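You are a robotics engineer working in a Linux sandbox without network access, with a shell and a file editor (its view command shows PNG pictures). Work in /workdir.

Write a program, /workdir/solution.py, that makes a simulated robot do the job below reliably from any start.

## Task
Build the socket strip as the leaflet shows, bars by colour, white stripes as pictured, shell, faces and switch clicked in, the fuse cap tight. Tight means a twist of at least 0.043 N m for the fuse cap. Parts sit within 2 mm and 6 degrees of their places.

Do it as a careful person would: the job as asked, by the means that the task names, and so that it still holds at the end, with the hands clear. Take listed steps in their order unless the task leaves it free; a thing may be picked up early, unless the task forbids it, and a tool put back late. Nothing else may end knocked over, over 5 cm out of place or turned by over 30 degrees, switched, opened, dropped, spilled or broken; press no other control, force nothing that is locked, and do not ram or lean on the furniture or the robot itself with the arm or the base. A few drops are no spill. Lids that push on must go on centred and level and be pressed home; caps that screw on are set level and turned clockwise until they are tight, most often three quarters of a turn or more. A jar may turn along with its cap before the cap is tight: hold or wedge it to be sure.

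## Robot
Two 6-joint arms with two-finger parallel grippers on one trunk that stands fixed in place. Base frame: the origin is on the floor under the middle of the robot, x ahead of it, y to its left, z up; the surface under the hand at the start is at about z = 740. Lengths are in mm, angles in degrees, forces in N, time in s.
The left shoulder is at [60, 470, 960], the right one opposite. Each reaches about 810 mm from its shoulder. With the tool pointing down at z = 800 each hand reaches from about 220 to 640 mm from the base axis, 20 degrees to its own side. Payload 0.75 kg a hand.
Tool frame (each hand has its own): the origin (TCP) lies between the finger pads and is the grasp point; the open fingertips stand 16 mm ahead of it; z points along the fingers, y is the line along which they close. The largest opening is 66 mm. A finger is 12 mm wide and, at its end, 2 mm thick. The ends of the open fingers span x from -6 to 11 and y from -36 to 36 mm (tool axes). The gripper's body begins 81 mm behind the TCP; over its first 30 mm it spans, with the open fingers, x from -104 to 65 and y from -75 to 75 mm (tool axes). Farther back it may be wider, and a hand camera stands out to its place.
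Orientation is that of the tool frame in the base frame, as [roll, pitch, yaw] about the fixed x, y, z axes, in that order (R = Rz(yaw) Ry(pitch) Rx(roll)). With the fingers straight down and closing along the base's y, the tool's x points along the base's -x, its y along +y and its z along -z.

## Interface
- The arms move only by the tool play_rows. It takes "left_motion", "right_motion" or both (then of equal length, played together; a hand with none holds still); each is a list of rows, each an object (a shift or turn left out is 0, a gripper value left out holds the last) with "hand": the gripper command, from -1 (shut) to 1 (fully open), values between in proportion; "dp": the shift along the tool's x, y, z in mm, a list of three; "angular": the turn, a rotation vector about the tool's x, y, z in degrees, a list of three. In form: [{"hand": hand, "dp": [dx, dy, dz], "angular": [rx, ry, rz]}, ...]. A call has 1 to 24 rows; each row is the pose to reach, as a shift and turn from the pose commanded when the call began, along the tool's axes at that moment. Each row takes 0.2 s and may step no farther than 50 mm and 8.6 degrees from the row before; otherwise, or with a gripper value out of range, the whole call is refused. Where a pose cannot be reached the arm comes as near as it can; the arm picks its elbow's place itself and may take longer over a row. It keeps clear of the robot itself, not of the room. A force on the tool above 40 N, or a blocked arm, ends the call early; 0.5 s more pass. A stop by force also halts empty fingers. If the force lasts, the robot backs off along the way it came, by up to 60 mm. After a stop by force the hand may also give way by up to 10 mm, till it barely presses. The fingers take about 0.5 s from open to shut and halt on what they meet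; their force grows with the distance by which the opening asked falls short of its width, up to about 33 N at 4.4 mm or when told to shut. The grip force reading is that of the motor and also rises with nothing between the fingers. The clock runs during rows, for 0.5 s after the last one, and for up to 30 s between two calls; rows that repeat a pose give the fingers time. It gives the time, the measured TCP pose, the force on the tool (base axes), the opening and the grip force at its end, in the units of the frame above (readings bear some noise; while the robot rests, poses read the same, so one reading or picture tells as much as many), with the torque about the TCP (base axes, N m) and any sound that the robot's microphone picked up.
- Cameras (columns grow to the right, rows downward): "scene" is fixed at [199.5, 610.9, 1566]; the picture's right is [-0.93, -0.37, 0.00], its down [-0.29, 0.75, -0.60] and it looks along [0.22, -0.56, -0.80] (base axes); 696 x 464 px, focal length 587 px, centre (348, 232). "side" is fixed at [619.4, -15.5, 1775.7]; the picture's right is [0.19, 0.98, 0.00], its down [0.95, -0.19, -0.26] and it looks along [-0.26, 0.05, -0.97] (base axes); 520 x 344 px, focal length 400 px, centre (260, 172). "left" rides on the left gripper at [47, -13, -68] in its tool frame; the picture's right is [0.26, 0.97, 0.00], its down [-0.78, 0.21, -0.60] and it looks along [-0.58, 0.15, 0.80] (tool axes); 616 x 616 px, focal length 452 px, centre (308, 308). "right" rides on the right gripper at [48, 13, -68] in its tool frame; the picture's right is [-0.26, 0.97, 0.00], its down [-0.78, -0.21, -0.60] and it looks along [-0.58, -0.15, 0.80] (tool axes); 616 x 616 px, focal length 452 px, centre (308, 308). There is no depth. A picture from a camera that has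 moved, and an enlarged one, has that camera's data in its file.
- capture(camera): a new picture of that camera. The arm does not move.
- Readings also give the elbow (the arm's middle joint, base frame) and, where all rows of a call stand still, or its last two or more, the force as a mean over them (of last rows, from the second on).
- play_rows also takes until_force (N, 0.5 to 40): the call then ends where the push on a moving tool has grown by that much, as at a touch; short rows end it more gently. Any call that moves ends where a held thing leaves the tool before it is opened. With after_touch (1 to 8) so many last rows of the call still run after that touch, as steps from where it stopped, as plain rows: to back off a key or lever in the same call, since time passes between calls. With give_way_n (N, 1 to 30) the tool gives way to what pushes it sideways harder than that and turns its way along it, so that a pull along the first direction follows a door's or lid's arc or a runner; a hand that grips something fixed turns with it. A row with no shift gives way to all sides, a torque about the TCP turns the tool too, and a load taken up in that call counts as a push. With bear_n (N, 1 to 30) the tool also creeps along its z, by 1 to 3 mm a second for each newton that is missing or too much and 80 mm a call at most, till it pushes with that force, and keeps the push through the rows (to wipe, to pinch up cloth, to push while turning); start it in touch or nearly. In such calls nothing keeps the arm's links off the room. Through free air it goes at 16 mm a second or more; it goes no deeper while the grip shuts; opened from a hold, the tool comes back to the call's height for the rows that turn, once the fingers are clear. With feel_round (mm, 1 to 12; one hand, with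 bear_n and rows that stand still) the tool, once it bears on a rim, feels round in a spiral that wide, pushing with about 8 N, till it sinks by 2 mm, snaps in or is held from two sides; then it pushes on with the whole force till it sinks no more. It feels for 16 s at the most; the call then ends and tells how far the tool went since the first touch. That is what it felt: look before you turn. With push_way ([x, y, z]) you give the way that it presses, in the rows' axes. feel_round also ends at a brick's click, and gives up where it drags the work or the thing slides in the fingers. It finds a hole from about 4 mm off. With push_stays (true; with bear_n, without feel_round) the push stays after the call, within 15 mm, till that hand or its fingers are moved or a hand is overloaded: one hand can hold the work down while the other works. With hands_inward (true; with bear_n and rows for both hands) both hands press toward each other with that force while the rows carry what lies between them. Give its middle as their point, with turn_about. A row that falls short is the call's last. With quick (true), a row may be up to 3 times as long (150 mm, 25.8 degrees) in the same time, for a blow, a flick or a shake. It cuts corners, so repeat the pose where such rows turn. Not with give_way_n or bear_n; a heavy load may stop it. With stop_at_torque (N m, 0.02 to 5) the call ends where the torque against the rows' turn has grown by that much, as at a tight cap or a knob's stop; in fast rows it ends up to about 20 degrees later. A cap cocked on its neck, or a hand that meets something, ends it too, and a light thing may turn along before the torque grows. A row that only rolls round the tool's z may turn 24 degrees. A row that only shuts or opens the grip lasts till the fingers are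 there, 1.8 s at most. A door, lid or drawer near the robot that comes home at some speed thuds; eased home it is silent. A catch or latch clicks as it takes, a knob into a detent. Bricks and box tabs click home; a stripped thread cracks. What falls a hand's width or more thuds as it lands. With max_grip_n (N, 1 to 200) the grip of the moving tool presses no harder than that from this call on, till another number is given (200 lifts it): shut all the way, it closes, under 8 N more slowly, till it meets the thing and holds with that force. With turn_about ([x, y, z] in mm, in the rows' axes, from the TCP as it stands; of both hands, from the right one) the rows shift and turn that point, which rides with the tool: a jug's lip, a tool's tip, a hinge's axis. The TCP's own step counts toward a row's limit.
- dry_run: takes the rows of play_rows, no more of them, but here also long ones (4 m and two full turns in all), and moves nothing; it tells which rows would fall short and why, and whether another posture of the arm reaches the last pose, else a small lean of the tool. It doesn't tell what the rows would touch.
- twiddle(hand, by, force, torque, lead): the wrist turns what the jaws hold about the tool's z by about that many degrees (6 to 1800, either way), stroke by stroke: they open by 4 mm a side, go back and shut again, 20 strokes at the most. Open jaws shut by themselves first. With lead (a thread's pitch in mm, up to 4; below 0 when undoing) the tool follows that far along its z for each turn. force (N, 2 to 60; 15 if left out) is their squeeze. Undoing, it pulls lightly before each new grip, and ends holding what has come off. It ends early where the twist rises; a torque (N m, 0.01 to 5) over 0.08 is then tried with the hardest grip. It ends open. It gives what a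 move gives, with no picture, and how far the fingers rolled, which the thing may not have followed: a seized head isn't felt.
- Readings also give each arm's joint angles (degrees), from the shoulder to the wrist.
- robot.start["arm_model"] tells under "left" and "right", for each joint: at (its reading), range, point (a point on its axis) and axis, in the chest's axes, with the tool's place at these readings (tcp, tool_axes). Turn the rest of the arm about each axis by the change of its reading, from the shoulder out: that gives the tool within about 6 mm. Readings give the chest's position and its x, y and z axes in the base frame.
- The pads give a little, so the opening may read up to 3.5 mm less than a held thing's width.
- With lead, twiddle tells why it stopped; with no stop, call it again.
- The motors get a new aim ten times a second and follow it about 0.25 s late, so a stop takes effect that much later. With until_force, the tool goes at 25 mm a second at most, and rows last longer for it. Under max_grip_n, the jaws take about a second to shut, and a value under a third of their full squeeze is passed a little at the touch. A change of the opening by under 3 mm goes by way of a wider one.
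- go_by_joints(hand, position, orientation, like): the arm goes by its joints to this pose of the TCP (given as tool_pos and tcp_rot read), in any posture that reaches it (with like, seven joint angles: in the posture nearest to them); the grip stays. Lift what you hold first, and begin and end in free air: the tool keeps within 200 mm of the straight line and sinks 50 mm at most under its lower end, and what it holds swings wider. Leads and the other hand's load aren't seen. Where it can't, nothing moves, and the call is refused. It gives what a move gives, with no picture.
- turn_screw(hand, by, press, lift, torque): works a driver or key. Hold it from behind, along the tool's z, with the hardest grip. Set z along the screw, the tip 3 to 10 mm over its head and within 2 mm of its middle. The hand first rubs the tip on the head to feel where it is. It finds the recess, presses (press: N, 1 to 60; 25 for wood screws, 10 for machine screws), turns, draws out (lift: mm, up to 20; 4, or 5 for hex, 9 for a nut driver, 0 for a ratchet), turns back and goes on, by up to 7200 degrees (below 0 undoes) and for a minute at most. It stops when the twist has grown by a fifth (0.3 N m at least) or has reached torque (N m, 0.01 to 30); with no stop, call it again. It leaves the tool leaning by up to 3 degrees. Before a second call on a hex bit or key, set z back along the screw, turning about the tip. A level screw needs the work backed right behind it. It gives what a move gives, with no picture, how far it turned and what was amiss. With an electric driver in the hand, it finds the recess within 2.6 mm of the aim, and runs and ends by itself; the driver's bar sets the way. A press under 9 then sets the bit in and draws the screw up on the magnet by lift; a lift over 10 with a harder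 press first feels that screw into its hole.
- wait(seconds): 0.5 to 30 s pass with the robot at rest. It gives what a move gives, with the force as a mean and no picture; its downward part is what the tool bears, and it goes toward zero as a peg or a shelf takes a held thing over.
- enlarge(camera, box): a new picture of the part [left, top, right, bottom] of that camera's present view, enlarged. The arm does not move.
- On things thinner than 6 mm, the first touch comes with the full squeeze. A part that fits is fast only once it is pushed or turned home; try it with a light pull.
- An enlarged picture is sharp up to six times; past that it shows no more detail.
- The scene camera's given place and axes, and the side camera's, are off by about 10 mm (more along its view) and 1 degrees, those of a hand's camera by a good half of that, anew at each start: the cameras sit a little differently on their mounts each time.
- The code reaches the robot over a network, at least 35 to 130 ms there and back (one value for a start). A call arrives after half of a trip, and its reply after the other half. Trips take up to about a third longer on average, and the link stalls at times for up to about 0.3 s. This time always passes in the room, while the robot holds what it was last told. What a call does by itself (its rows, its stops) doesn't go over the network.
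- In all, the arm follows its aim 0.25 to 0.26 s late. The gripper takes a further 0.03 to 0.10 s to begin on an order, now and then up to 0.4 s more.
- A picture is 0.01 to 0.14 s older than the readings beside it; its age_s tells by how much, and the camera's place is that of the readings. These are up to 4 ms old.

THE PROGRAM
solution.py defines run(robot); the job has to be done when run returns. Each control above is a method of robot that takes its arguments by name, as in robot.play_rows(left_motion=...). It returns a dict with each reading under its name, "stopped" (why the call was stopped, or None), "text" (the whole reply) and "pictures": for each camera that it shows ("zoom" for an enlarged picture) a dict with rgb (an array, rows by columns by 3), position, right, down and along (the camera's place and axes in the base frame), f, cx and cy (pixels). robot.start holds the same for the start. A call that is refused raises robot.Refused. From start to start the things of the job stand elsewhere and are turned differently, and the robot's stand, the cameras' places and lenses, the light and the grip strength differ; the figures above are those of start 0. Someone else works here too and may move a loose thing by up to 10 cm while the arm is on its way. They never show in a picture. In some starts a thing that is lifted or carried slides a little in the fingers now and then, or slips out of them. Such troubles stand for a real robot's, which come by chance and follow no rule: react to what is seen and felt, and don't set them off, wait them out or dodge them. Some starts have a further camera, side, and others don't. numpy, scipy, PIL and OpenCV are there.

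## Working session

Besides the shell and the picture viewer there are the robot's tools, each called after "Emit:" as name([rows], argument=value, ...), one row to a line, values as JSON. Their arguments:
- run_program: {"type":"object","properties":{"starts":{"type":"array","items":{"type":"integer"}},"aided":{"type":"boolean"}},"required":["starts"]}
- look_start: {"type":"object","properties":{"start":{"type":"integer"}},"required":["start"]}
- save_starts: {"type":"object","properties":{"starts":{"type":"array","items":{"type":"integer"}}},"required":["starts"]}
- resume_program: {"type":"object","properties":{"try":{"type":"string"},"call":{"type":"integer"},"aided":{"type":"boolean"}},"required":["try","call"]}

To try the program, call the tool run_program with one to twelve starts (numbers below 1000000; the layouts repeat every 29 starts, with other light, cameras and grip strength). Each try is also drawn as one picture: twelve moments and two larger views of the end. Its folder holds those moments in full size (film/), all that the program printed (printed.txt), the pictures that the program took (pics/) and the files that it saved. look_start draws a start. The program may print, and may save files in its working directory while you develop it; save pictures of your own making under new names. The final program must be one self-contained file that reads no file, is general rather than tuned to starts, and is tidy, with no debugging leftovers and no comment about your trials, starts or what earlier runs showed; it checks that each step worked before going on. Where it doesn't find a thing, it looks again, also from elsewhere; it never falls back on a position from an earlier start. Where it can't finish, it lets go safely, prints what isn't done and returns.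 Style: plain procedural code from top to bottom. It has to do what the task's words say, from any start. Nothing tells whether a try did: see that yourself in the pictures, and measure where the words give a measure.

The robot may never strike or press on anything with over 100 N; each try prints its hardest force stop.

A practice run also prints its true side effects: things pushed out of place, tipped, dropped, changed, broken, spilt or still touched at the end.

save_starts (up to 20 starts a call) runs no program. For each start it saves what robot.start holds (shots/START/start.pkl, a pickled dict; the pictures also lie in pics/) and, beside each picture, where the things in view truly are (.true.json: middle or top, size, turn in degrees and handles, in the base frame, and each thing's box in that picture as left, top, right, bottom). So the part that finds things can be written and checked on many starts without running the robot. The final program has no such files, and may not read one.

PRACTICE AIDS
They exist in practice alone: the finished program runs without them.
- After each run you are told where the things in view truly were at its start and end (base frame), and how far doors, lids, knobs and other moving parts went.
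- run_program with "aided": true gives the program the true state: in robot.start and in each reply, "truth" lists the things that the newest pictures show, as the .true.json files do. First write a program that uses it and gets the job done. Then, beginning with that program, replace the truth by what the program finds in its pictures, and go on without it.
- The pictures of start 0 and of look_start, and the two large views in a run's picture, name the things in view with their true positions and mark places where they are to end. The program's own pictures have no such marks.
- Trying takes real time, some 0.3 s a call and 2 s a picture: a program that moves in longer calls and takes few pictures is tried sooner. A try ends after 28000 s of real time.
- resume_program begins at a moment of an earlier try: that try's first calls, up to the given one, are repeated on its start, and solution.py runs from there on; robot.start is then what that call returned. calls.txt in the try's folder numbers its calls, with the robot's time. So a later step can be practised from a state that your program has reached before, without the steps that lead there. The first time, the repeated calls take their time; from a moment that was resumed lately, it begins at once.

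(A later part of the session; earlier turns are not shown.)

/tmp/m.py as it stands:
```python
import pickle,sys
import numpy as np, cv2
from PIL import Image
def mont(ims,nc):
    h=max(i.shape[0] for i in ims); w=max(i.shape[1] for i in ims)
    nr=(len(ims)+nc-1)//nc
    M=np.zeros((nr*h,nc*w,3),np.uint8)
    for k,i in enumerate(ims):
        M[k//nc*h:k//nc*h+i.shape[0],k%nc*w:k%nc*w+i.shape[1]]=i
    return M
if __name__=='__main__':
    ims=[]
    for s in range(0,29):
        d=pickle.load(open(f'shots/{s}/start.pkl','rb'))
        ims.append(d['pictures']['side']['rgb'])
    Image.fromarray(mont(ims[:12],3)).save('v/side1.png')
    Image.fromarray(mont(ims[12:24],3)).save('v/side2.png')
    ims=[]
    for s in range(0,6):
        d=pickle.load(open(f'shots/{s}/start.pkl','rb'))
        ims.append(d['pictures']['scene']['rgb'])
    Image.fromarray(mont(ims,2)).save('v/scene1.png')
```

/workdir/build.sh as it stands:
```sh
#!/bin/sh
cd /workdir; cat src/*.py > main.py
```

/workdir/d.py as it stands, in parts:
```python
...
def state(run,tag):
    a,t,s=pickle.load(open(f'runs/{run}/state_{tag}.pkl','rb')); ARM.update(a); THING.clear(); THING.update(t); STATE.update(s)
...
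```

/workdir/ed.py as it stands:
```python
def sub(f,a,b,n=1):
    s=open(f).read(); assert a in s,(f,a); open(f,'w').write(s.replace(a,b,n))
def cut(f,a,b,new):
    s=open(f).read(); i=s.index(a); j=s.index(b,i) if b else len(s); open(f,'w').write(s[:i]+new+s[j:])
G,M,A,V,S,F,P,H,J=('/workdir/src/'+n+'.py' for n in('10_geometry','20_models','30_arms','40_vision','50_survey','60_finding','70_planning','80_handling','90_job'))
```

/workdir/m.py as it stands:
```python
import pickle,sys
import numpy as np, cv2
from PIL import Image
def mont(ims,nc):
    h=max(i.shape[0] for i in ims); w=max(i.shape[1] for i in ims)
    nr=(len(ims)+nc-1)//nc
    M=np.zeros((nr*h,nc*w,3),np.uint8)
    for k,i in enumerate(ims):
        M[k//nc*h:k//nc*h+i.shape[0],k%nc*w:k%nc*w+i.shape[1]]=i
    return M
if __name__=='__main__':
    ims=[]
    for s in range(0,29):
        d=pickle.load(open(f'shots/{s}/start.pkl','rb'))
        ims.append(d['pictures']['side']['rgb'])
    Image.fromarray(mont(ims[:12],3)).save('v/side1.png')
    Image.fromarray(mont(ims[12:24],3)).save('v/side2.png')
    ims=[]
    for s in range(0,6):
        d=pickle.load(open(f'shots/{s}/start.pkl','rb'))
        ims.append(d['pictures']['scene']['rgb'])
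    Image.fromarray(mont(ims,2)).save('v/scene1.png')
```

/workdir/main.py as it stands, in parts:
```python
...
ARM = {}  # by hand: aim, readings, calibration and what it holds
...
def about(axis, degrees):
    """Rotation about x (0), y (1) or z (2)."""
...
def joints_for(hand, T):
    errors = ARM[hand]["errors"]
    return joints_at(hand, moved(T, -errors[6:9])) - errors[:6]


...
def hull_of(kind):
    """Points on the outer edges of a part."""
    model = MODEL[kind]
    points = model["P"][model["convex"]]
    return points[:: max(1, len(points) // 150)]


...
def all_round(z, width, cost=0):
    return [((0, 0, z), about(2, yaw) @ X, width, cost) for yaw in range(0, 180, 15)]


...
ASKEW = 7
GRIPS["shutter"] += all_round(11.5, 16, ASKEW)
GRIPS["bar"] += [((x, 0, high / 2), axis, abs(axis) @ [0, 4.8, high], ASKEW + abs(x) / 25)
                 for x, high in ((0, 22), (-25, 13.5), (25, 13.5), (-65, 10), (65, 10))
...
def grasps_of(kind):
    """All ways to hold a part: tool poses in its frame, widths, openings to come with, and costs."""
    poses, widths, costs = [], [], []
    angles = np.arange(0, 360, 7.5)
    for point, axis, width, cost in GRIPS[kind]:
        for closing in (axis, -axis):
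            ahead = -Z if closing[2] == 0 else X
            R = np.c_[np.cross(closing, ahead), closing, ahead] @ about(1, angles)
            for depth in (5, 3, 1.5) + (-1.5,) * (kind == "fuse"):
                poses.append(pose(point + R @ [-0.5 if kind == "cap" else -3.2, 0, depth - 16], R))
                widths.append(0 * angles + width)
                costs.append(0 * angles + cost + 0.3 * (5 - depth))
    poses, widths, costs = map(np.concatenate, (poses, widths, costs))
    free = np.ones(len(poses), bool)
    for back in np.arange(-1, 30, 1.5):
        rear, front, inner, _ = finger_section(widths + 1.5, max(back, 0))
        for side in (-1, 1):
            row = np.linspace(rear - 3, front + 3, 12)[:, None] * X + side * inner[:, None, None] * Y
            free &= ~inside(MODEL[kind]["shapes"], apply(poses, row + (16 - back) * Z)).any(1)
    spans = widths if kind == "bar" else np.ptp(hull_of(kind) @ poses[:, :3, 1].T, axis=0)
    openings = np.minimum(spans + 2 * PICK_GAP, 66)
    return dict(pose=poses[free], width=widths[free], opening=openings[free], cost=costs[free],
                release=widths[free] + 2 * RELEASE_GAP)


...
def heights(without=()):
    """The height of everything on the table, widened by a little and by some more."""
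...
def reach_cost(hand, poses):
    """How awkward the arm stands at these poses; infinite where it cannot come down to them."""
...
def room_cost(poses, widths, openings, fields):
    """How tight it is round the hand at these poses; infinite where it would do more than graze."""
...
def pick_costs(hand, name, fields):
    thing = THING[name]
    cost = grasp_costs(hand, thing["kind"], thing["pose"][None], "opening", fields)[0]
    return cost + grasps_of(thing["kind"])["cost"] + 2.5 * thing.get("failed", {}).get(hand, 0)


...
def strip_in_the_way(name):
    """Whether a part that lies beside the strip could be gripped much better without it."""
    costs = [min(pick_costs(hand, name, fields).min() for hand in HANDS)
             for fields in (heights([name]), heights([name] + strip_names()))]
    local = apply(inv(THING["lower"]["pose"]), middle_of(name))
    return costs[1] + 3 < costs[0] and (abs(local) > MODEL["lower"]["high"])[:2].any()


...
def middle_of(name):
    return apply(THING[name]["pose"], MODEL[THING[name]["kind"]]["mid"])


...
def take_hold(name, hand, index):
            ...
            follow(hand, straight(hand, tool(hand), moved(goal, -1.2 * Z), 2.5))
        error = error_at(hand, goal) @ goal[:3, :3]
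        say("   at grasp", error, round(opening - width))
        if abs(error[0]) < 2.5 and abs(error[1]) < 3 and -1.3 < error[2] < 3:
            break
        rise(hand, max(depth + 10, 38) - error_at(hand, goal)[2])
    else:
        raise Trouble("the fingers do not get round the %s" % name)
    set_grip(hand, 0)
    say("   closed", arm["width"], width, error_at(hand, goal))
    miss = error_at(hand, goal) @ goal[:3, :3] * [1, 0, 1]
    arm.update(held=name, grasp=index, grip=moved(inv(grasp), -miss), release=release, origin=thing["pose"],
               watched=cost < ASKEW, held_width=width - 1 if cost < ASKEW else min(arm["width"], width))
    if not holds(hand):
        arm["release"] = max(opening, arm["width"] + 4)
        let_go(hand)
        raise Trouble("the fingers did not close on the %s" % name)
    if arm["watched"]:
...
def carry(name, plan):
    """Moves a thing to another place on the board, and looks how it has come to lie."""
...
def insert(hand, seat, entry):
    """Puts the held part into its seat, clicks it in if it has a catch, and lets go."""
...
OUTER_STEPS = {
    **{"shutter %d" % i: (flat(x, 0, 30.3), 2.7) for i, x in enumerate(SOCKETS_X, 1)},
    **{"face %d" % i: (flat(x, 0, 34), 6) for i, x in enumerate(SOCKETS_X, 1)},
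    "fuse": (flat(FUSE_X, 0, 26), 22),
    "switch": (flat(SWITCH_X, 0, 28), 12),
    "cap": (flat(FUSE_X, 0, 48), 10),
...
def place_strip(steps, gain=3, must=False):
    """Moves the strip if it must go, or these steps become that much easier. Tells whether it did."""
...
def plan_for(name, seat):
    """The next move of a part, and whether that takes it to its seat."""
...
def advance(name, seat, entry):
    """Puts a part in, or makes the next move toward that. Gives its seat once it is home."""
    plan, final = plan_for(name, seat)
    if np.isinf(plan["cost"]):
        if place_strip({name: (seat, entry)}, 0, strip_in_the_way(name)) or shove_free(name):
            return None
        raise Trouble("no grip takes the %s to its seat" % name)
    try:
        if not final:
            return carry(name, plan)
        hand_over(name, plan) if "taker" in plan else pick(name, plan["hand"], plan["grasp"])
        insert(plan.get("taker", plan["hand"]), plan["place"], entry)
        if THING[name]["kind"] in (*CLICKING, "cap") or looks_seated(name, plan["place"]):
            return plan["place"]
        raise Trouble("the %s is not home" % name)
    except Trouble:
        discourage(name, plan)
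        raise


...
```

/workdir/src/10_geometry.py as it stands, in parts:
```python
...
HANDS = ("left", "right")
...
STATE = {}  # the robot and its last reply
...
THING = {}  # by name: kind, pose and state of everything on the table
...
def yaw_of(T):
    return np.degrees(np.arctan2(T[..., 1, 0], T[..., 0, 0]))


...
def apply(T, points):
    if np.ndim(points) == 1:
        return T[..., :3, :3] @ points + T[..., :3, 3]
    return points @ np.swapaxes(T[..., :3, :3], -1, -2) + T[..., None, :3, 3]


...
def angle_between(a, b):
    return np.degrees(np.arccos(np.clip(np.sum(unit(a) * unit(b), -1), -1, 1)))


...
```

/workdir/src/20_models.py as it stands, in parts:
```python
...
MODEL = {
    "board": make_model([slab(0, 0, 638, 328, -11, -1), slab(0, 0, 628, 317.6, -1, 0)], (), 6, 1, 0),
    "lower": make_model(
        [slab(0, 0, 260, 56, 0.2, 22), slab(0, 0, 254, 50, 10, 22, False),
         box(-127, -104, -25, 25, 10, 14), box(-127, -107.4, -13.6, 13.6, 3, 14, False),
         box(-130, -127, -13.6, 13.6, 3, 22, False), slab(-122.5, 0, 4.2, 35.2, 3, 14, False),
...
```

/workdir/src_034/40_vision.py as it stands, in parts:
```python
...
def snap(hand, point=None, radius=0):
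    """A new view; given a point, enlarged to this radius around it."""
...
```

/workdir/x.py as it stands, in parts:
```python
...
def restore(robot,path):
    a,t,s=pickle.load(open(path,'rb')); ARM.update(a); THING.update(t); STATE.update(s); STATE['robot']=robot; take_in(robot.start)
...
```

```bash
cd /workdir && export OPENBLAS_NUM_THREADS=1 && cat > t3.py <<'EOF'
from d import *
main.say=lambda *a:None
state('041_start66','shutter 1'); STATE['reply']={'time_s':0}; n='shutter 2'; g=grasps_of('shutter'); T=THING[n]['pose']
print(T[:3,3],yaw_of(T),angle_between(T[:3,2],Z), 'board local',apply(inv(STATE['board']),T[:3,3]))
for k,t in THING.items():
    if t['pose'] is not None and norm(middle_of(k)-middle_of(n))<150: print(k,middle_of(k))
f=heights([n])
a=np.round(np.degrees(np.arctan2(g['pose'][:,1,1],g['pose'][:,0,1])))%180
P=T@g['pose']
for hand in HANDS:
  r=reach_cost(hand,P); ok=np.isfinite(r)
  rc=np.full(len(P),np.inf); rc[ok]=room_cost(P[ok],g['width'][ok],g['opening'][ok],f) if ok.any() else 0
  print(hand,ok.sum())
  for x in np.unique(a):
    m=(a==x)
    k=np.where(m,r,np.inf).argmin()
    print(x,m.sum(),(m&ok).sum(),'best reach',r[k].round(1),'tilt',angle_between(P[k][:3,2],-Z).round(),'tip',apply(g['pose'][k],16*Z),'room',rc[k],'closing z',P[k][2,1].round(2),'n room ok',np.isfinite(rc[m]).sum())
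print(MODEL['shutter']['shapes'])
EOF
python t3.py; grep -n "shutter" -A6 src/20_models.py | head -40; sed -n 1,60p src/10_geometry.py
```

```text
[656.93 -79.57 740.  ] 82.17636293245424 0.0014979020051803 board local [ -40.78 -180.77  -11.  ]
shutter 2 [656.93 -79.57 746.5 ]
left 0
0.0 422 0 best reach inf tilt 0.0 tip [3.2 0.  6. ] room inf closing z -0.0 n room ok 0
15.0 76 0 best reach inf tilt 0.0 tip [3.2 0.  6. ] room inf closing z -0.0 n room ok 0
30.0 78 0 best reach inf tilt 0.0 tip [3.2 0.  6. ] room inf closing z -0.0 n room ok 0
45.0 76 0 best reach inf tilt 0.0 tip [3.2 0.  6. ] room inf closing z -0.0 n room ok 0
60.0 76 0 best reach inf tilt 0.0 tip [3.2 0.  6. ] room inf closing z -0.0 n room ok 0
75.0 90 0 best reach inf tilt 0.0 tip [3.2 0.  6. ] room inf closing z -0.0 n room ok 0
90.0 634 0 best reach inf tilt 0.0 tip [3.2 0.  6. ] room inf closing z -0.0 n room ok 0
105.0 90 0 best reach inf tilt 0.0 tip [3.2 0.  6. ] room inf closing z -0.0 n room ok 0
120.0 76 0 best reach inf tilt 0.0 tip [3.2 0.  6. ] room inf closing z -0.0 n room ok 0
135.0 76 0 best reach inf tilt 0.0 tip [3.2 0.  6. ] room inf closing z -0.0 n room ok 0
150.0 78 0 best reach inf tilt 0.0 tip [3.2 0.  6. ] room inf closing z -0.0 n room ok 0
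165.0 76 0 best reach inf tilt 0.0 tip [3.2 0.  6. ] room inf closing z -0.0 n room ok 0
right 15
0.0 422 0 best reach inf tilt 0.0 tip [3.2 0.  6. ] room inf closing z -0.0 n room ok 0
15.0 76 2 best reach 3.1 tilt 53.0 tip [-0.2   0.73  8.05] room inf closing z 0.0 n room ok 0
30.0 78 5 best reach 2.4 tilt 45.0 tip [-0.6   1.04  8.18] room inf closing z 0.0 n room ok 2
45.0 76 2 best reach 5.4 tilt 45.0 tip [ 3.1  -3.1  11.64] room inf closing z -0.0 n room ok 0
60.0 76 6 best reach 2.4 tilt 45.0 tip [-1.04  0.6   8.18] room inf closing z 0.0 n room ok 0
75.0 90 0 best reach inf tilt 0.0 tip [3.2 0.  6. ] room inf closing z -0.0 n room ok 0
90.0 634 0 best reach inf tilt 0.0 tip [3.2 0.  6. ] room inf closing z -0.0 n room ok 0
105.0 90 0 best reach inf tilt 0.0 tip [3.2 0.  6. ] room inf closing z -0.0 n room ok 0
120.0 76 0 best reach inf tilt 0.0 tip [3.2 0.  6. ] room inf closing z -0.0 n room ok 0
135.0 76 0 best reach inf tilt 0.0 tip [3.2 0.  6. ] room inf closing z -0.0 n room ok 0
150.0 78 0 best reach inf tilt 0.0 tip [3.2 0.  6. ] room inf closing z -0.0 n room ok 0
165.0 76 0 best reach inf tilt 0.0 tip [3.2 0.  6. ] room inf closing z -0.0 n room ok 0
[('box', True, array([-11.,  -8.,   0.]), array([11.,  8.,  3.])), ('box', True, array([-7.5, -2.5,  3. ]), array([ 7.5,  2.5, 13. ]))]
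132:    "shutter": make_model([slab(0, 0, 22, 16, 0, 3), slab(0, 0, 15, 5, 3, 13)], spacing=0.8),
133-    "face": make_model([slab(0, 0, 40, 40, 0, 6), slab(0, 0, 46, 46, 6, 15), slab(0, 0, 35, 35, 0, 12, False)],
134-                       [(0, 19, 24, 3.1, 15, 0), (7.5, 9, 4, 8, 15, 0), (-7.5, 9, 4, 8, 15, 0),
135-                        (0, 0, 2, 8, 15, 0), (7.5, -10, 2, 8, 15, -30), (-7.5, -10, 2, 8, 15, 30)],
136-                       1.3, 0.5),
137-    "fuse": make_model([rod(0, 0, 6, 0, 32)], spacing=0.7, rounding=0.3),
138-    "switch": make_model([rod(0, 0, 15, 0, 12.2), rod(0, 0, 22, 12.2, 21), rod(0, 0, 15, 21, 25)]),
"""Builds the socket strip of the leaflet.

Lengths are in mm and angles in degrees. A pose is a 4 x 4 matrix. Every part has a solid
model, whose edges are fitted to the hand cameras' pictures; the same fits calibrate the arms.
"""
import os
from contextlib import suppress
from functools import lru_cache

os.environ.setdefault("OPENBLAS_NUM_THREADS", "1")

import cv2
import numpy as np
from numpy.linalg import inv, norm
from scipy import ndimage
from scipy.spatial.transform import Rotation

cv2.setNumThreads(1)

HANDS = ("left", "right")
SIDE = {"left": 1, "right": -1}
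X, Y, Z = np.eye(3)
TABLE_Z = 740.0
BOARD_Z = 751.0

STATE = {}  # the robot and its last reply
ARM = {}  # by hand: aim, readings, calibration and what it holds
THING = {}  # by name: kind, pose and state of everything on the table


class Trouble(Exception):
    """A step did not work as it should."""


class OutOfReach(Trouble):
    """No arm gets to the place."""


# ---------------------------------------------------------------------------- geometry


def pose(p=(0, 0, 0), R=np.eye(3)):
    p = np.asarray(p, float)
    T = np.zeros(np.broadcast_shapes(p.shape[:-1], R.shape[:-2]) + (4, 4))
    T[..., :3, :3], T[..., :3, 3], T[..., 3, 3] = R, p, 1
    return T


def about(axis, degrees):
    """Rotation about x (0), y (1) or z (2)."""
    a = np.radians(degrees)
    R = np.zeros(np.shape(a) + (3, 3))
    i, j = (axis + 1) % 3, (axis + 2) % 3
    R[..., axis, axis] = 1
    R[..., i, i] = R[..., j, j] = np.cos(a)
    R[..., j, i], R[..., i, j] = np.sin(a), -np.sin(a)
    return R


def rotation(vector):
```

```bash
cd /workdir && cat src/20_models.py
```

```text
# ---------------------------------------------------------------------------- solid models


def box(x0, x1, y0, y1, z0, z1, solid=True):
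    return "box", solid, np.array([x0, y0, z0], float), np.array([x1, y1, z1], float)


def slab(x, y, length, width, z0, z1, solid=True):
    return box(x - length / 2, x + length / 2, y - width / 2, y + width / 2, z0, z1, solid)


def rod(x, y, diameter, z0, z1, solid=True):
    return ("rod",) + slab(x, y, diameter, diameter, z0, z1, solid)[1:]


def inside(shapes, points):
    """Which points lie in the solid. Later shapes add to earlier ones or cut into them."""
    result = np.zeros(points.shape[:-1], bool)
    for form, solid, low, high in shapes:
        hit = ((points >= low) & (points <= high)).all(-1)
        if form == "rod":
            hit &= norm(points[..., :2] - (low + high)[:2] / 2, axis=-1) <= (high - low)[0] / 2
        result[hit] = solid
    return result


def spread(length, spacing):
    count = max(2, round(length / spacing))
    return (np.arange(count)[:, None] + 0.5) / count * 2 - 1


def creases(shapes, spacing):
    """Points on the solid's edges, the normals of the two faces there, and which are convex."""
    rows = []
    for form, _, low, high in shapes:
        mid, half = (low + high) / 2, (high - low) / 2
        if form == "box":
            for along, a, b in ((X, Y, Z), (Y, Z, X), (Z, X, Y)):
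                line = spread(2 * half @ along, spacing) * along
                rows += [(mid + (line + i * a + j * b) * half, a, b)
                         for i in (-1, 1) for j in (-1, 1)]
        else:
            ring = about(2, 180 * spread(2 * np.pi * half[0], spacing)[:, 0])[..., 0]
            rows += [(mid + (ring + end * Z) * half, ring, Z) for end in (-1, 1)]
    P, A, B = np.concatenate([np.broadcast_arrays(*row) for row in rows], axis=1)
    signs = np.array([(1, 1), (1, -1), (-1, 1), (-1, -1)])
    filled = np.stack([inside(shapes, P + 0.12 * (i * A + j * B)) for i, j in signs], 1)
    convex, concave = filled.sum(1) == 1, filled.sum(1) == 3
    outward = signs[(filled == convex[:, None]).argmax(1)] * np.where(convex, -1, 1)[:, None]
    keep = np.flatnonzero(convex | concave)
    keep = keep[np.unique(np.round(P[keep] / 0.5), axis=0, return_index=True)[1]]
    return P[keep], (A * outward[:, :1])[keep], (B * outward[:, 1:])[keep], convex[keep]


def voxels(shapes, low, high, cell):
    axes = [np.arange(low[i] + cell / 2, high[i], cell) for i in range(3)]
    grid = np.zeros([len(a) for a in axes], bool)
    for form, solid, a, b in shapes:
        part = tuple(slice(*np.searchsorted(axes[i], [a[i], b[i]])) for i in range(3))
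        mid = (a + b) / 2
        radius = np.hypot(axes[0][part[0], None] - mid[0], axes[1][None, part[1]] - mid[1])
        grid[part][(radius <= b[0] - mid[0]) | (form == "box")] = solid
    return np.pad(grid, 1)


def make_model(shapes, marks=(), spacing=1.0, cell=0.25, rounding=0.65):
    """Marks are flat rectangles on upper faces: x, y, length, width, z, turn."""
    P, A, B, convex = creases(shapes, spacing)
    D = np.cross(A, B)
    for x, y, length, width, z, turn in marks:
        u, v = about(2, turn).T[:2]
        for along, across in ((u * length, v * width), (v * width, u * length)):
            line = spread(norm(along), spacing) * along / 2 + [x, y, z]
            line = np.r_[line + across / 2, line - across / 2]
            up = np.tile(Z, (len(line), 1))
            P, A, B, D = np.r_[P, line], np.r_[A, up], np.r_[B, up], np.r_[D, 0 * up + unit(along)]
            convex = np.r_[convex, np.ones(len(line), bool)]
    low = np.min([s[2] for s in shapes if s[1]], 0)
    high = np.max([s[3] for s in shapes if s[1]], 0)
    return dict(shapes=shapes, P=P, A=A, B=B, D=D, convex=convex, low=low, high=high,
                mid=(low + high) / 2, spacing=spacing, cell=cell,
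                rounding=rounding * (convex & (np.sum(A * B, 1) < 0.5))[:, None],
                grid=voxels(shapes, low, high, cell))


@lru_cache(None)
def skin_of(kind):
    """Points all over a model's surface."""
    model = MODEL[kind]
    cells = np.argwhere(model["grid"] & ~ndimage.binary_erosion(model["grid"]))
    points = model["low"] + (cells - 0.5) * model["cell"]
    return points[np.unique(np.round(points / 0.7) @ [1e6, 1e3, 1], return_index=True)[1]]


SOCKETS_X = (-5, 45, 95)
GROOVES_Y = {"brown": -14, "green": 0, "blue": 14}
FUSE_X, SWITCH_X = -82, -52
PINS = ((-7, 10), (0, 14), (7, 10))


def lidded(bottom, top):
    """The upper shell, alone or on the lower one."""
    return make_model(
        [slab(0, 0, 260, 56, bottom, top), rod(FUSE_X, 0, 17.4, top - 13, top, False),
         rod(SWITCH_X, 0, 16.1, top - 13, top, False)]
        + [slab(x, 0, 41.2, 41.2, top - 7, top, False) for x in SOCKETS_X]
        + [slab(x, 0, 23.3, 17.4, top - 9.7, top - 7, False) for x in SOCKETS_X], (), 2, 0.5, 0.2)


MODEL = {
    "board": make_model([slab(0, 0, 638, 328, -11, -1), slab(0, 0, 628, 317.6, -1, 0)], (), 6, 1, 0),
    "lower": make_model(
        [slab(0, 0, 260, 56, 0.2, 22), slab(0, 0, 254, 50, 10, 22, False),
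         box(-127, -104, -25, 25, 10, 14), box(-127, -107.4, -13.6, 13.6, 3, 14, False),
         box(-130, -127, -13.6, 13.6, 3, 22, False), slab(-122.5, 0, 4.2, 35.2, 3, 14, False),
         slab(FUSE_X, 0, 21.2, 21.2, 3, 10, False), slab(SWITCH_X, 0, 24, 40, 3, 10, False)]
        + [slab(45, y, 151.2, 3.6, 3, 10, False) for y in GROOVES_Y.values()],
        [(x, y, 4.3, 9, 10, 0) for x in (-35, 123.7) for y in GROOVES_Y.values()], 2, 0.5, 0.5),
    "upper": lidded(5.6, 23),
    "strip": lidded(0.6, 40),
    "rack": make_model([slab(0, 0, 165.2, 100, 0.4, 8.7)], spacing=3, cell=1),
    "block": make_model([box(-20.3, 74.5, -17.9, 17.9, 0.4, 13), rod(0, 0, 7.8, 2, 13, False),
                         rod(55.5, 0, 16.3, 2, 13, False)], spacing=2, cell=0.5),
    "bar": make_model([slab(0, 0, 150, 2.3, 0, 10)]
                      + [slab(x, 0, 9.8, 4.8, 7.3, 22) for x in (-50, 0, 50)]
                      + [slab(x, 0, 33.8, 4.8, 7.3, 13.5) for x in (-25, 25)], rounding=0.15),
    "inlet": make_model([slab(0, 0, 22, 26, 0, 24), slab(-3.5, 0, 3, 34, 0, 24),
                         box(-11, 3, -10.7, 10.7, 3.7, 20.7, False)]
                        + [slab(-2.5, y, 11, 2, z - 2, z + 2) for y, z in PINS]),
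    "holder": make_model([slab(0, 0, 20, 20, 0, 8), rod(0, 0, 16, 8, 45),
                          rod(0, 0, 7.2, 20, 45, False)], rounding=0.45),
    "shutter": make_model([slab(0, 0, 22, 16, 0, 3), slab(0, 0, 15, 5, 3, 13)], spacing=0.8),
    "face": make_model([slab(0, 0, 40, 40, 0, 6), slab(0, 0, 46, 46, 6, 15), slab(0, 0, 35, 35, 0, 12, False)],
                       [(0, 19, 24, 3.1, 15, 0), (7.5, 9, 4, 8, 15, 0), (-7.5, 9, 4, 8, 15, 0),
                        (0, 0, 2, 8, 15, 0), (7.5, -10, 2, 8, 15, -30), (-7.5, -10, 2, 8, 15, 30)],
                       1.3, 0.5),
    "fuse": make_model([rod(0, 0, 6, 0, 32)], spacing=0.7, rounding=0.3),
    "switch": make_model([rod(0, 0, 15, 0, 12.2), rod(0, 0, 22, 12.2, 21), rod(0, 0, 15, 21, 25)]),
    "cap": make_model([rod(0, 0, 17.9, 0, 15), rod(0, 0, 6.4, 0, 9, False)], spacing=0.7, rounding=1),
}


def finger_section(width, back):
    """A finger's x range and its inner and outer y at this distance behind its tip."""
    inner = width / 2 + 0.096 * back
    return -1.8 - 0.353 * back, 8.2 + 0.194 * back, inner, inner + 1.66 + 0.356 * min(back, 50)


def finger_model(width):
    """The fingers' edges that their own camera sees."""
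    lines = []
    for side in (-1, 1):
        corners = []
        for back in (0, 30):
            rear, front, inner, outer = finger_section(width, back)
            corners += [np.array([x, side * y, 16 - back])
                        for x, y in ((rear, inner), (front, inner), (front, outer))]
        lines += [(corners[i], corners[j]) for i, j in ((0, 1), (1, 2), (0, 3), (2, 5))]
    P = [(a + b) / 2 + spread(norm(b - a), 0.7) * (b - a) / 2 for a, b in lines]
    D = [0 * p + unit(b - a) for p, (a, b) in zip(P, lines)]
    return dict(P=np.concatenate(P), D=np.concatenate(D), mid=np.zeros(3), grid=None)


def screened(model, points, eye, samples=40):
    """Which points the model hides from the eye (all in the model's frame)."""
    ray = unit(eye - points)
    ray[np.abs(ray) < 1e-6] = 1e-6
    a, b = (model["low"] - points) / ray, (model["high"] - points) / ray
    enter = np.maximum(np.minimum(a, b).max(1), 0)
    leave = np.maximum(a, b).min(1)
    hit = leave > enter
    t = enter[hit, None] + (leave - enter)[hit, None] * ((np.arange(samples) + 0.5) / samples) ** 1.3
    cells = (points[hit, None] + t[..., None] * ray[hit, None] - model["low"]) / model["cell"] + 1
    cells = np.minimum(cells.astype(int), np.array(model["grid"].shape) - 1)
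    hit[hit] = model["grid"][cells[..., 0], cells[..., 1], cells[..., 2]].any(1)
    return hit


def visible_edges(model, eye):
    """Points, directions and weights of the edges seen from the eye. Outlines count most."""
    if model["grid"] is None:
        return model["P"], model["D"], np.ones(len(model["P"]))
    ray = unit(eye - model["P"])
    a, b = np.sum(ray * model["A"], 1), np.sum(ray * model["B"], 1)
    keep = np.where(model["convex"], np.maximum(a, b), np.minimum(a, b)) > 0.05
    P, D = model["P"][keep], model["D"][keep]
    N = (model["A"] * (a > 0)[:, None] + model["B"] * (b > 0)[:, None])[keep]
    W = np.where(model["convex"], np.where(a * b < 0, 1, 0.6), 0.2)[keep]
    both = model["A"] + model["B"]
    grazed = np.where((a * b < 0)[:, None], model["A"] * abs(b)[:, None] + model["B"] * abs(a)[:, None], both)
    inset = (model["rounding"] * (unit(grazed) - both))[keep]
    for form, solid, low, high in model["shapes"]:
        mid, half = (low + high) / 2, (high - low) / 2
        toward = (eye - mid) * [1, 1, 0]
        if form == "rod" and solid and norm(toward) > 1.5 * half[0]:
            for side in (-1, 1):
                out = about(2, side * np.degrees(np.arccos(half[0] / norm(toward)))) @ unit(toward)
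                line = mid + (out + spread(2 * half[2], model["spacing"]) * Z) * half
                P, D, N = np.r_[P, line], np.r_[D, 0 * line + Z], np.r_[N, 0 * line + out]
                W, inset = np.r_[W, np.ones(len(line))], np.r_[inset, 0 * line]
    keep = ~screened(model, P + N * model["cell"] * 0.9, eye)
    return (P + inset)[keep], D[keep], W[keep]
```

```bash
cd /workdir && export OPENBLAS_NUM_THREADS=1 && cat > e1.py <<'EOF'
from ed import *
sub(P,'''GRIPS["shutter"] += all_round(11.5, 16, ASKEW)
''','''GRIPS["shutter"] += [((0, 0, z), axis, abs(axis) @ [15, 5, 0], ASKEW + cost) for z, cost in ((10, 0), (11.5, 1.5))
                     for axis in about(2, np.r_[15:76:7.5, 105:166:7.5]) @ X]
''')
sub(P,'''    spans = widths if kind == "bar" else np.ptp(hull_of(kind) @ poses[:, :3, 1].T, axis=0)
''','''    spans = np.ptp(hull_of(kind) @ poses[:, :3, 1].T, axis=0)
    spans = np.where((kind == "bar") | ((kind == "shutter") & (costs >= ASKEW)), widths, spans)
''')
sub(J,"place_strip({name: (seat, entry)}, 0, strip_in_the_way(name))","place_strip({name: (seat, entry)}, 1, strip_in_the_way(name))")
EOF
python e1.py && ./build.sh && cat > t3.py <<'EOF'
from d import *
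import sys
main.say=lambda *a:None
state('041_start66','shutter 1'); STATE['reply']={'time_s':0}; n='shutter 2'; g=grasps_of('shutter'); T=THING[n]['pose']
f=heights([n])
a=np.round(np.degrees(np.arctan2(g['pose'][:,1,1],g['pose'][:,0,1])))%180
P=T@g['pose']; c=pick_costs('right',n,f); r=reach_cost('right',P)
for k in np.argsort(r)[:26]:
    low=apply(g['pose'][k],np.array([[-1.8,0,16],[8.2,0,16]]))
    print(a[k],'cost',c[k].round(1),'reach',r[k].round(1),'tilt',angle_between(P[k][:3,2],-Z).round(),'x up',P[k][2,0].round(1),'low',low[low[:,2].argmin()],'w',g['width'][k].round(1),joints_for('right',P[k]).round())
EOF
python t3.py; grep -n "shutter 2" -A25 runs/041_start66/log.txt | sed -n '/direct/,$p' | head -40; grep -n "shutter 1" runs/041_start66/log.txt | tail -3
```

```text
52.0 cost inf reach 2.3 tilt 45.0 x up 0.7 low [-1.96  1.51  6.9 ] w 13.1 [ 30.  65.  52.  32.  21. 142.]
52.0 cost inf reach 2.3 tilt 45.0 x up 0.7 low [-1.12  0.86  5.84] w 13.1 [ 30.  65.  51.  32.  21. 143.]
22.0 cost inf reach 2.4 tilt 45.0 x up 0.7 low [-0.95  2.29  6.9 ] w 15.8 [  38.   66.   48.  -34.   27. -129.]
30.0 cost inf reach 2.4 tilt 45.0 x up 0.7 low [-1.24  2.14  6.9 ] w 15.5 [  36.   64.   52.  -24.   21. -144.]
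30.0 cost inf reach 2.4 tilt 45.0 x up 0.7 low [-0.71  1.22  5.84] w 15.5 [  36.   65.   51.  -24.   21. -144.]
60.0 cost inf reach 2.4 tilt 45.0 x up 0.7 low [-2.14  1.24  6.9 ] w 11.8 [ 28.  66.  48.  41.  28. 128.]
22.0 cost inf reach 2.4 tilt 45.0 x up 0.7 low [-0.54  1.31  5.84] w 15.8 [  38.   67.   48.  -34.   27. -129.]
60.0 cost inf reach 2.4 tilt 45.0 x up 0.7 low [-1.22  0.71  5.84] w 11.8 [ 28.  67.  47.  41.  28. 129.]
52.0 cost 20.3 reach 2.8 tilt 37.0 x up 0.6 low [-2.42  1.86  7.27] w 13.1 [ 30.  68.  40.  18.  35. 156.]
52.0 cost inf reach 2.8 tilt 37.0 x up 0.6 low [-2.42  1.86  5.77] w 13.1 [ 30.  68.  40.  18.  35. 156.]
30.0 cost inf reach 2.8 tilt 37.0 x up 0.6 low [-1.53  2.64  7.27] w 15.5 [  35.   68.   40.  -11.   34. -158.]
30.0 cost inf reach 2.8 tilt 37.0 x up 0.6 low [-1.53  2.64  5.77] w 15.5 [  35.   68.   40.  -11.   34. -158.]
60.0 cost inf reach 3.1 tilt 52.0 x up 0.8 low [-1.61  0.93  6.62] w 11.8 [ 27.  65.  55.  68.  21. 101.]
22.0 cost inf reach 3.1 tilt 53.0 x up 0.8 low [-0.71  1.71  6.62] w 15.8 [  38.   65.   56.  -62.   20. -101.]
15.0 cost inf reach 3.1 tilt 53.0 x up 0.8 low [-0.48  1.79  6.62] w 15.8 [ 40.  67.  50. -59.  29. -98.]
67.0 cost inf reach 3.1 tilt 52.0 x up 0.8 low [-1.71  0.71  6.62] w 10.4 [25. 68. 49. 66. 30. 99.]
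45.0 cost 17.1 reach 5.4 tilt 45.0 x up -0.7 low [-1.75  1.75  6.9 ] w 14.1 [ 32.  64.  51.  15.  19. -14.]
45.0 cost 20.0 reach 5.4 tilt 45.0 x up -0.7 low [-1.    1.    5.84] w 14.1 [ 32.  65.  51.  15.  19. -14.]
38.0 cost 16.6 reach 5.4 tilt 45.0 x up -0.7 low [-1.51  1.96  6.9 ] w 14.9 [34. 64. 52. -6. 18. 12.]
38.0 cost 20.0 reach 5.4 tilt 45.0 x up -0.7 low [-0.86  1.12  5.84] w 14.9 [34. 65. 51. -6. 19. 12.]
30.0 cost 16.6 reach 5.4 tilt 45.0 x up -0.7 low [-1.24  2.14  6.9 ] w 15.5 [ 36.  65.  50. -22.  22.  34.]
53.0 cost 24.6 reach 5.4 tilt 45.0 x up -0.7 low [-1.96  1.51  6.9 ] w 13.1 [ 30.  65.  50.  30.  23. -35.]
30.0 cost 19.0 reach 5.4 tilt 45.0 x up -0.7 low [-0.71  1.22  5.84] w 15.5 [ 35.  65.  49. -22.  22.  34.]
53.0 cost 20.1 reach 5.4 tilt 45.0 x up -0.7 low [-1.12  0.86  5.84] w 13.1 [ 30.  66.  49.  30.  23. -35.]
23.0 cost 15.2 reach 5.6 tilt 45.0 x up -0.7 low [-0.95  2.29  6.9 ] w 15.8 [ 37.  67.  46. -32.  28.  49.]
60.0 cost 24.8 reach 5.7 tilt 45.0 x up -0.7 low [-2.14  1.24  6.9 ] w 11.8 [ 28.  67.  46.  39.  29. -50.]
41-brown bar direct left 0.6 t 278.0
--
208:shutter 2 direct left inf t 774.8
209:carry shutter 2 right 21.0 [350. -40. 751.] 150.0 tilt 0.0
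210:  [89] sight_part shutter 2 0.37 [-1.5  0.  -1. ] [-0.  -0.2 -0.3] sd [0.3 0.1 0.3]
211-   at grasp [-0. -0. -0.] 19
212-   closed 0.0 16.0 [ 0.5 -0.1  0.3]
213:Trying again: the fingers did not close on the shutter 2
214-examine shutter 0.55 [705.6 -64.9 745.9] tilt 0.0 77.0
215:  [90] find_parts shutter 2 0.55 [0. 0. 0.] [ 0. -0.  0.] sd [1. 1. 1.]
216:shutter 2 direct left inf t 830.5
217-strip plan -0.09134124689214307
218-carry lower right -0.1 [430. -50. 751.] 129.0 tilt 0.0
219-  [91] sight_part lower 0.70 [0.  0.7 0.1] [-0.2  0.1 -0. ] sd [0.1 0.1 0.2]
220-   at grasp [ 0.  -0.1 -0. ] 10
221-   closed 55.6 56.0 [-0.1  0.1 -0.2]
222-  [92] pick lower 0.50 [ 0.7  0.4 -0.2] [ 0.2  0.  -0.1] sd [1. 1. 1.]
223-   in hand 0.5 0.59 change 0.7 [-0.2 -0.1  0.4] [-0.1 -0.1 -0. ]
224-  [93] set_down lower 0.59 [ 0.1 -0.1 -0.2] [-0.1 -0.1  0. ] sd [1. 1. 1.]
225-  [94] sees_strip lower 0.69 [0.1 0.3 0.4] [-0.1  0.   0.1] sd [0.1 0.1 0.2]
226:shutter 2 direct left inf t 858.6
227-strip plan -0.010209232873393148
228-carry lower right -0.0 [430. -50. 751.] 129.0 tilt 0.0
229-  [95] sight_part lower 0.71 [-0.   0.3  0.1] [-0.2  0.2 -0. ] sd [0.1 0.1 0.2]
230-   at grasp [-0.1 -0.3 -0.5] 10
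231-   closed 55.6 56.0 [0.4 0.3 0.6]
232-  [96] pick lower 0.52 [0.6 0.8 0.1] [ 0.2 -0.1 -0. ] sd [1. 1. 1.]
233-   in hand 0.52 0.59 change 0.6 [-0.2 -0.1  0.3] [ 0.1 -0.1 -0.1]
234-  [97] set_down lower 0.59 [ 0.5  0.1 -0.2] [-0.2  0.   0.1] sd [1. 1. 1.]
235-  [98] sees_strip lower 0.71 [0.9 0.1 0.1] [ 0.   0.1 -0. ] sd [0.1 0.1 0.2]
236:shutter 2 direct left inf t 886.7
237-strip plan -0.004144596405520229
238-carry lower right -0.0 [430. -50. 751.] 129.0 tilt 0.0
239-  [99] sight_part lower 0.71 [ 0.1  0.1 -0.1] [-0.   0.1 -0. ] sd [0.1 0.1 0.2]
240-   at grasp [ 0.2 -0.4 -0.6] 10
241-   closed 55.4 56.0 [-0.3 -0.1  0.5]
242-  [100] pick lower 0.58 [-0.   0.3 -0. ] [ 0.1 -0.1 -0. ] sd [1. 1. 1.]
243-   in hand 0.58 0.59 change 0.3 [-0.1 -0.   0.2] [-0. -0. -0.]
244-  [101] set_down lower 0.59 [ 0.3 -0.   0.3] [-0.  -0.1  0. ] sd [1. 1. 1.]
245-  [102] sees_strip lower 0.70 [-0.6 -1.8  0.1] [-0.   0.  -0.2] sd [0.1 0.1 0.2]
204:  [87] looks_seated shutter 1 0.81 [ 0.2 -0.8  1. ] [-0.1  2.1 -0.3] sd [1. 1. 1.]
205:  [88] looks_seated shutter 1 0.81 [ 0.2 -0.8  1. ] [-0.1  2.1 -0.3] sd [1. 1. 1.]
207:dump shutter 1 t 774.8
```

```bash
cd /workdir && cat ov.py; ls runs/041_start66/ | grep -E "n0(89|90)"; grep -n -E "^ *(5[0-9][0-9]|4[0-9][0-9])" runs/041_start66/calls.txt | awk '{ if ($0 ~ /7[7-9][0-9]\.|8[0-1][0-9]\./) print }' | cut -c1-140 | head -30; python ov.py 041_start66 700 89 90
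```

```text
import sys,glob,cv2
from m import mont
run=sys.argv[1]; ids=[int(a) for a in sys.argv[3:]]; size=int(sys.argv[2])
ims=[]
for i in ids:
    f=glob.glob(f'runs/{run}/n{i:03d}_*.jpg')[0]; im=cv2.resize(cv2.imread(f),(size,size),interpolation=cv2.INTER_AREA)
    cv2.putText(im,f.split('/')[-1][1:-4],(3,14),0,.5,(0,255,255),1,cv2.LINE_AA); ims.append(im)
cv2.imwrite('v/a.png',mont(ims,max(1,1600//size)))
n089_shutter_2.jpg
n090_shutter_2.jpg
404:404 773.2 s play_rows
405:405 774.8 s play_rows
406:406 774.9 s enlarge
407:407 782.6 s play_rows
408:408 784.2 s play_rows
409:409 784.5 s enlarge
410:410 786.8 s play_rows
411:411 788.8 s play_rows
412:412 789.9 s play_rows
413:413 791.1 s play_rows
414:414 792.0 s play_rows
415:415 793.2 s play_rows
416:416 795.4 s play_rows
417:417 796.5 s play_rows
418:418 797.6 s wait
419:419 798.5 s play_rows
420:420 799.5 s play_rows
421:421 801.7 s play_rows
422:422 802.6 s play_rows
423:423 807.2 s play_rows
424:424 808.8 s play_rows
425:425 808.9 s enlarge
426:426 813.5 s play_rows
427:427 814.8 s play_rows
428:428 814.9 s enlarge
429:429 817.5 s play_rows
430:430 817.5 s enlarge
```

View /workdir/v/a.png

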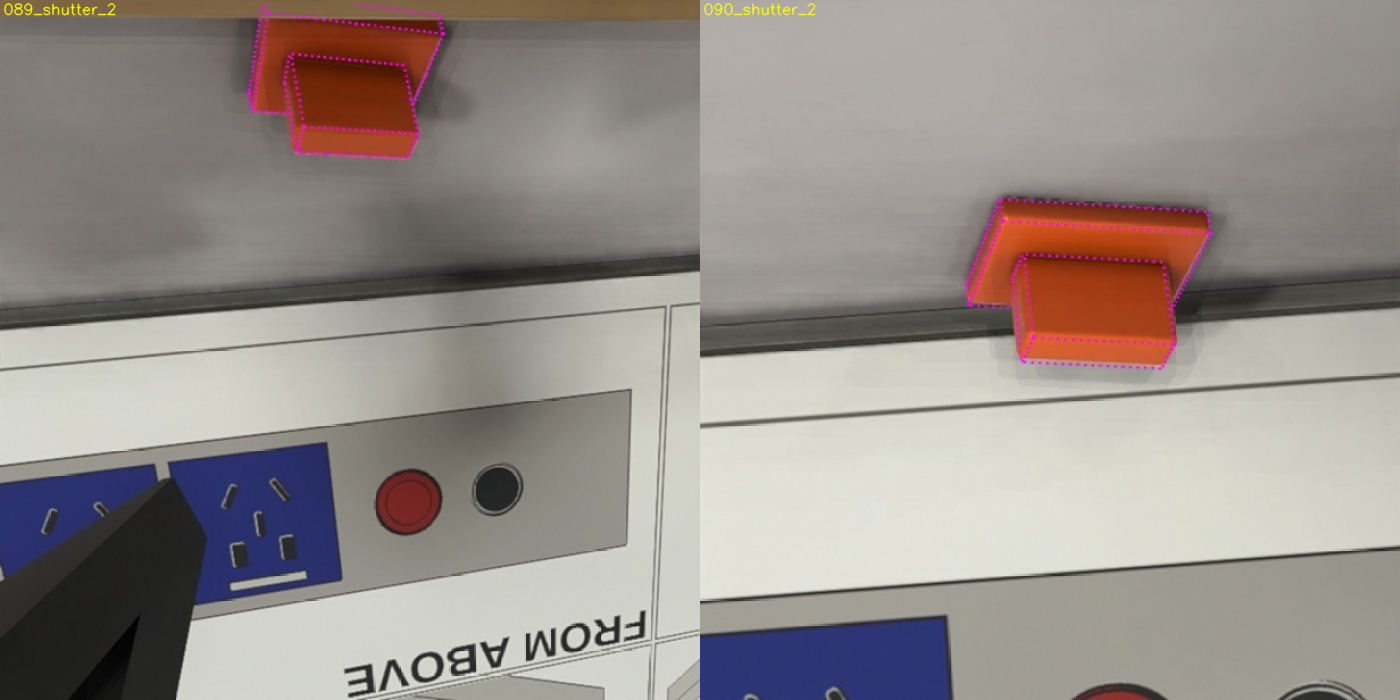

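```bash
cd /workdir && cat > e1.py <<'EOF'
from ed import *
sub(H,'''    set_grip(hand, 0)
    say("   closed"''','''    if cost >= ASKEW:
        set_grip(hand, 0, max_grip_n=5)
    set_grip(hand, 0, max_grip_n=12 if cost >= ASKEW else 200)
    say("   closed"''')
EOF
python e1.py && ./build.sh && cat > solution.py <<'EOF'
import sys; sys.path.insert(0,"/workdir")
from x import *
def run(robot):
    restore(robot,'/workdir/runs/041_start66/state_shutter 1.pkl')
    n='shutter 2'
    plan,final=plan_for(n,OUTER_STEPS[n][0]); g=grasps_of('shutter'); G=g['pose'][plan['grasp']]
    print(plan['cost'],G[:3,1],(THING[n]['pose']@G)[:3,0])
    sg=main.set_grip
    def set_grip(hand,w,**o):
        if w==0: snap(hand)
        r=sg(hand,w,**o)
        if w==0: snap(hand); print('grip',o,ARM[hand]['width'],r['right_grasp_force'])
        return r
    main.set_grip=set_grip
    try: carry(n,plan)
    except Trouble as e: print(e)
EOF
grep -n "def snap" -A22 src/40_vision.py | head -60
```

```text
38:def snap(hand, point=None, radius=0):
39-    """A new view; given a point, enlarged to this radius around it."""
40-    if point is None:
41-        return make_view(hand, STATE["robot"].capture(camera=hand)["pictures"][hand])
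42-    lens = ARM[hand]["lens"]
43-    p = apply(inv(tool(hand) @ mount(hand)), point)
44-    size = lens["size"]
45-    half = np.clip(lens["f"] * radius / p[2], size / 10, size / 2)
46-    u, v = np.clip(p[:2] / p[2] * lens["f"] + [lens["cx"], lens["cy"]], half, size - half)
47-    part = [int(u - half), int(v - half), int(u - half) + int(2 * half), int(v - half) + int(2 * half)]
48-    return make_view(hand, STATE["robot"].enlarge(camera=hand, box=part)["pictures"]["zoom"])
49-
50-
51:def snap_blank(hand):
52-    """A view without a picture, to tell what the camera would see."""
53-    lens = ARM[hand]["lens"]
54-    view = dict(hand=hand, rgb=np.zeros((lens["size"],) * 2), f=lens["f"], width=ARM[hand]["width"],
55-                centre=np.array([lens["cx"], lens["cy"]]), q=ARM[hand]["q"])
56-    update_view(view)
57-    return view
58-
59-
60-def pyramid(view, level):
61-    if "levels" not in view:
62-        view["levels"] = [cv2.GaussianBlur(np.log(view["rgb"].astype(np.float32) + 20), (0, 0), 0.7)]
63-    while len(view["levels"]) <= level:
64-        view["levels"].append(cv2.pyrDown(view["levels"][-1]))
65-    return view["levels"][level]
66-
67-
68-def project(view, points):
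69-    Q = apply(inv(view["camera"]), points)
70-    return Q[..., :2] / np.maximum(Q[..., 2:], 1) * view["f"] + view["centre"]
71-
72-
73-def in_sight(view, pixels):
```

Emit:
resume_program(try="041_start66", call=406)

```text
start 66: the program ran to its end; ended at 923 s after 75 calls; force stops 0; side effects: none; picture: runs/042_start66/film.png
truly, at the start (base frame, mm): lower shell middle [496.0, -35.0, 762.0], turned 85.0 degrees; brown contact bar middle [359.0, 187.0, 764.0], turned -90.0 degrees; green contact bar middle [394.0, 187.0, 764.0], turned -90.0 degrees; blue contact bar middle [429.0, 187.0, 764.0], turned -90.0 degrees; power inlet middle [588.0, 86.0, 763.0], turned 122.0 degrees; fuse holder middle [571.0, -40.0, 773.0], turned 74.0 degrees; ceramic fuse middle [357.0, -200.0, 769.0], turned -90.0 degrees; safety shutter middle [288.0, -227.0, 746.0], turned 156.0 degrees; safety shutter middle [658.0, -72.0, 746.0], turned -97.0 degrees; safety shutter middle [356.0, -48.0, 757.0], turned 8.0 degrees; upper shell middle [414.0, -30.0, 762.0], turned -90.0 degrees; switch button middle [413.0, -210.0, 763.0], turned 130.0 degrees; fuse cap middle [384.0, -268.0, 758.0], turned 87.0 degrees; socket face middle [499.0, -210.0, 758.0], turned -90.0 degrees; socket face middle [498.0, -372.0, 754.0], turned -37.0 degrees; socket face middle [573.0, -229.0, 758.0], turned -136.0 degrees
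truly, at the end (base frame, mm): lower shell middle [432.0, -28.0, 762.0], turned 129.0 degrees; brown contact bar middle [415.0, 15.0, 765.0], turned -51.0 degrees; green contact bar middle [403.0, 8.0, 765.0], turned 129.0 degrees; blue contact bar middle [394.0, -2.0, 765.0], turned -51.0 degrees; power inlet middle [508.0, -120.0, 766.0], turned 129.0 degrees; fuse holder middle [484.0, -92.0, 776.0], turned -141.0 degrees; ceramic fuse middle [357.0, -200.0, 769.0], turned -90.0 degrees; safety shutter middle [288.0, -227.0, 746.0], turned 156.0 degrees; safety shutter middle [672.0, -62.0, 746.0], turned -175.0 degrees; safety shutter middle [436.0, -31.0, 788.0], turned 130.0 degrees; upper shell middle [432.0, -28.0, 780.0], turned 129.0 degrees; switch button middle [413.0, -210.0, 763.0], turned 130.0 degrees; fuse cap middle [384.0, -268.0, 758.0], turned 87.0 degrees; socket face middle [499.0, -210.0, 758.0], turned -90.0 degrees; socket face middle [498.0, -373.0, 754.0], turned -37.0 degrees; socket face middle [573.0, -229.0, 758.0], turned -136.0 degrees
21.055565 [0.9 0.4 0. ] [-0.7 -0.2 -0.7]
grip {'max_grip_n': 5} 0.1 10.6
grip {'max_grip_n': 12} 0.1 10.2
```

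```bash
cd /workdir && cat runs/042_start66/log.txt | head -20; ls runs/042_start66/pics | grep png | tail -12; python - <<'EOF'
import glob,cv2
from m import mont
fs=sorted(glob.glob('runs/042_start66/pics/*right.png'))
print(fs[-8:])
EOF
```

```text
shutter 2 direct left inf t 774.9
carry shutter 2 right 21.1 [350. -40. 751.] 150.0 tilt 0.0
  [1] sight_part shutter 2 0.32 [-1.2  0.1 -0.9] [-0.1 -0.   0.4] sd [0.4 0.1 0.3]
   at grasp [ 1.7 -0.4  1. ] 8
   closed 0.1 15.77161014949475 [-0.5 -0.3 -1.2]
examine shutter 0.24 [428.9 -41.4 789.7] tilt 58.0 127.0
examine shutter 0.62 [434.7 -36.9 787.7] tilt 0.0 -51.0
examine shutter 0.01 [647.8 -71.  762.1] tilt 15.0 -178.0
examine shutter -0.03 [460.1 -11.4 758.2] tilt 180.0 -51.0
examine shutter -0.03 [472.3 -48.1 747.9] tilt 0.0 128.0
examine shutter -0.04 [446.5 -22.9 759.4] tilt 95.0 63.0
examine shutter 0.54 [668.7 -70.2 745.1] tilt 0.0 -176.0
  [2] find_parts shutter 2 0.54 [0. 0. 0.] [-0.  0.  0.] sd [1. 1. 1.]
507_zoom.png
509_zoom.png
511_zoom.png
513_zoom.png
515_zoom.png
517_zoom.png
519_zoom.png
521_zoom.png
523_zoom.png
525_zoom.png
527_zoom.png
529_zoom.png
['runs/042_start66/pics/462_right.png', 'runs/042_start66/pics/464_right.png', 'runs/042_start66/pics/465_right.png', 'runs/042_start66/pics/467_right.png']
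```

```bash
cd /workdir && ls runs/042_start66/pics | grep png | head -8; sed -n '405,425p' runs/042_start66/calls.txt; python - <<'EOF'
import glob,cv2
from m import mont
fs=sorted(glob.glob('runs/042_start66/pics/*right.png'))
ims=[cv2.imread(f) for f in fs[:2]]
cv2.imwrite('v/a.png',mont([cv2.resize(i,(800,800)) for i in ims],2))
EOF
```

```text
451_zoom.png
455_zoom.png
462_right.png
464_right.png
465_right.png
467_right.png
481_zoom.png
485_zoom.png
405 774.8 s play_rows
406 774.9 s enlarge
407 784.8 s play_rows
408 786.1 s play_rows
409 786.4 s enlarge
410 788.6 s play_rows
411 790.4 s play_rows
412 792.3 s play_rows
413 794.0 s play_rows
414 795.5 s play_rows
415 796.2 s play_rows
416 796.3 s capture
417 798.5 s play_rows
418 798.5 s capture
419 798.6 s capture
420 799.6 s play_rows
421 799.6 s capture
422 801.6 s play_rows
423 806.2 s play_rows
424 806.9 s play_rows
425 809.3 s play_rows
```

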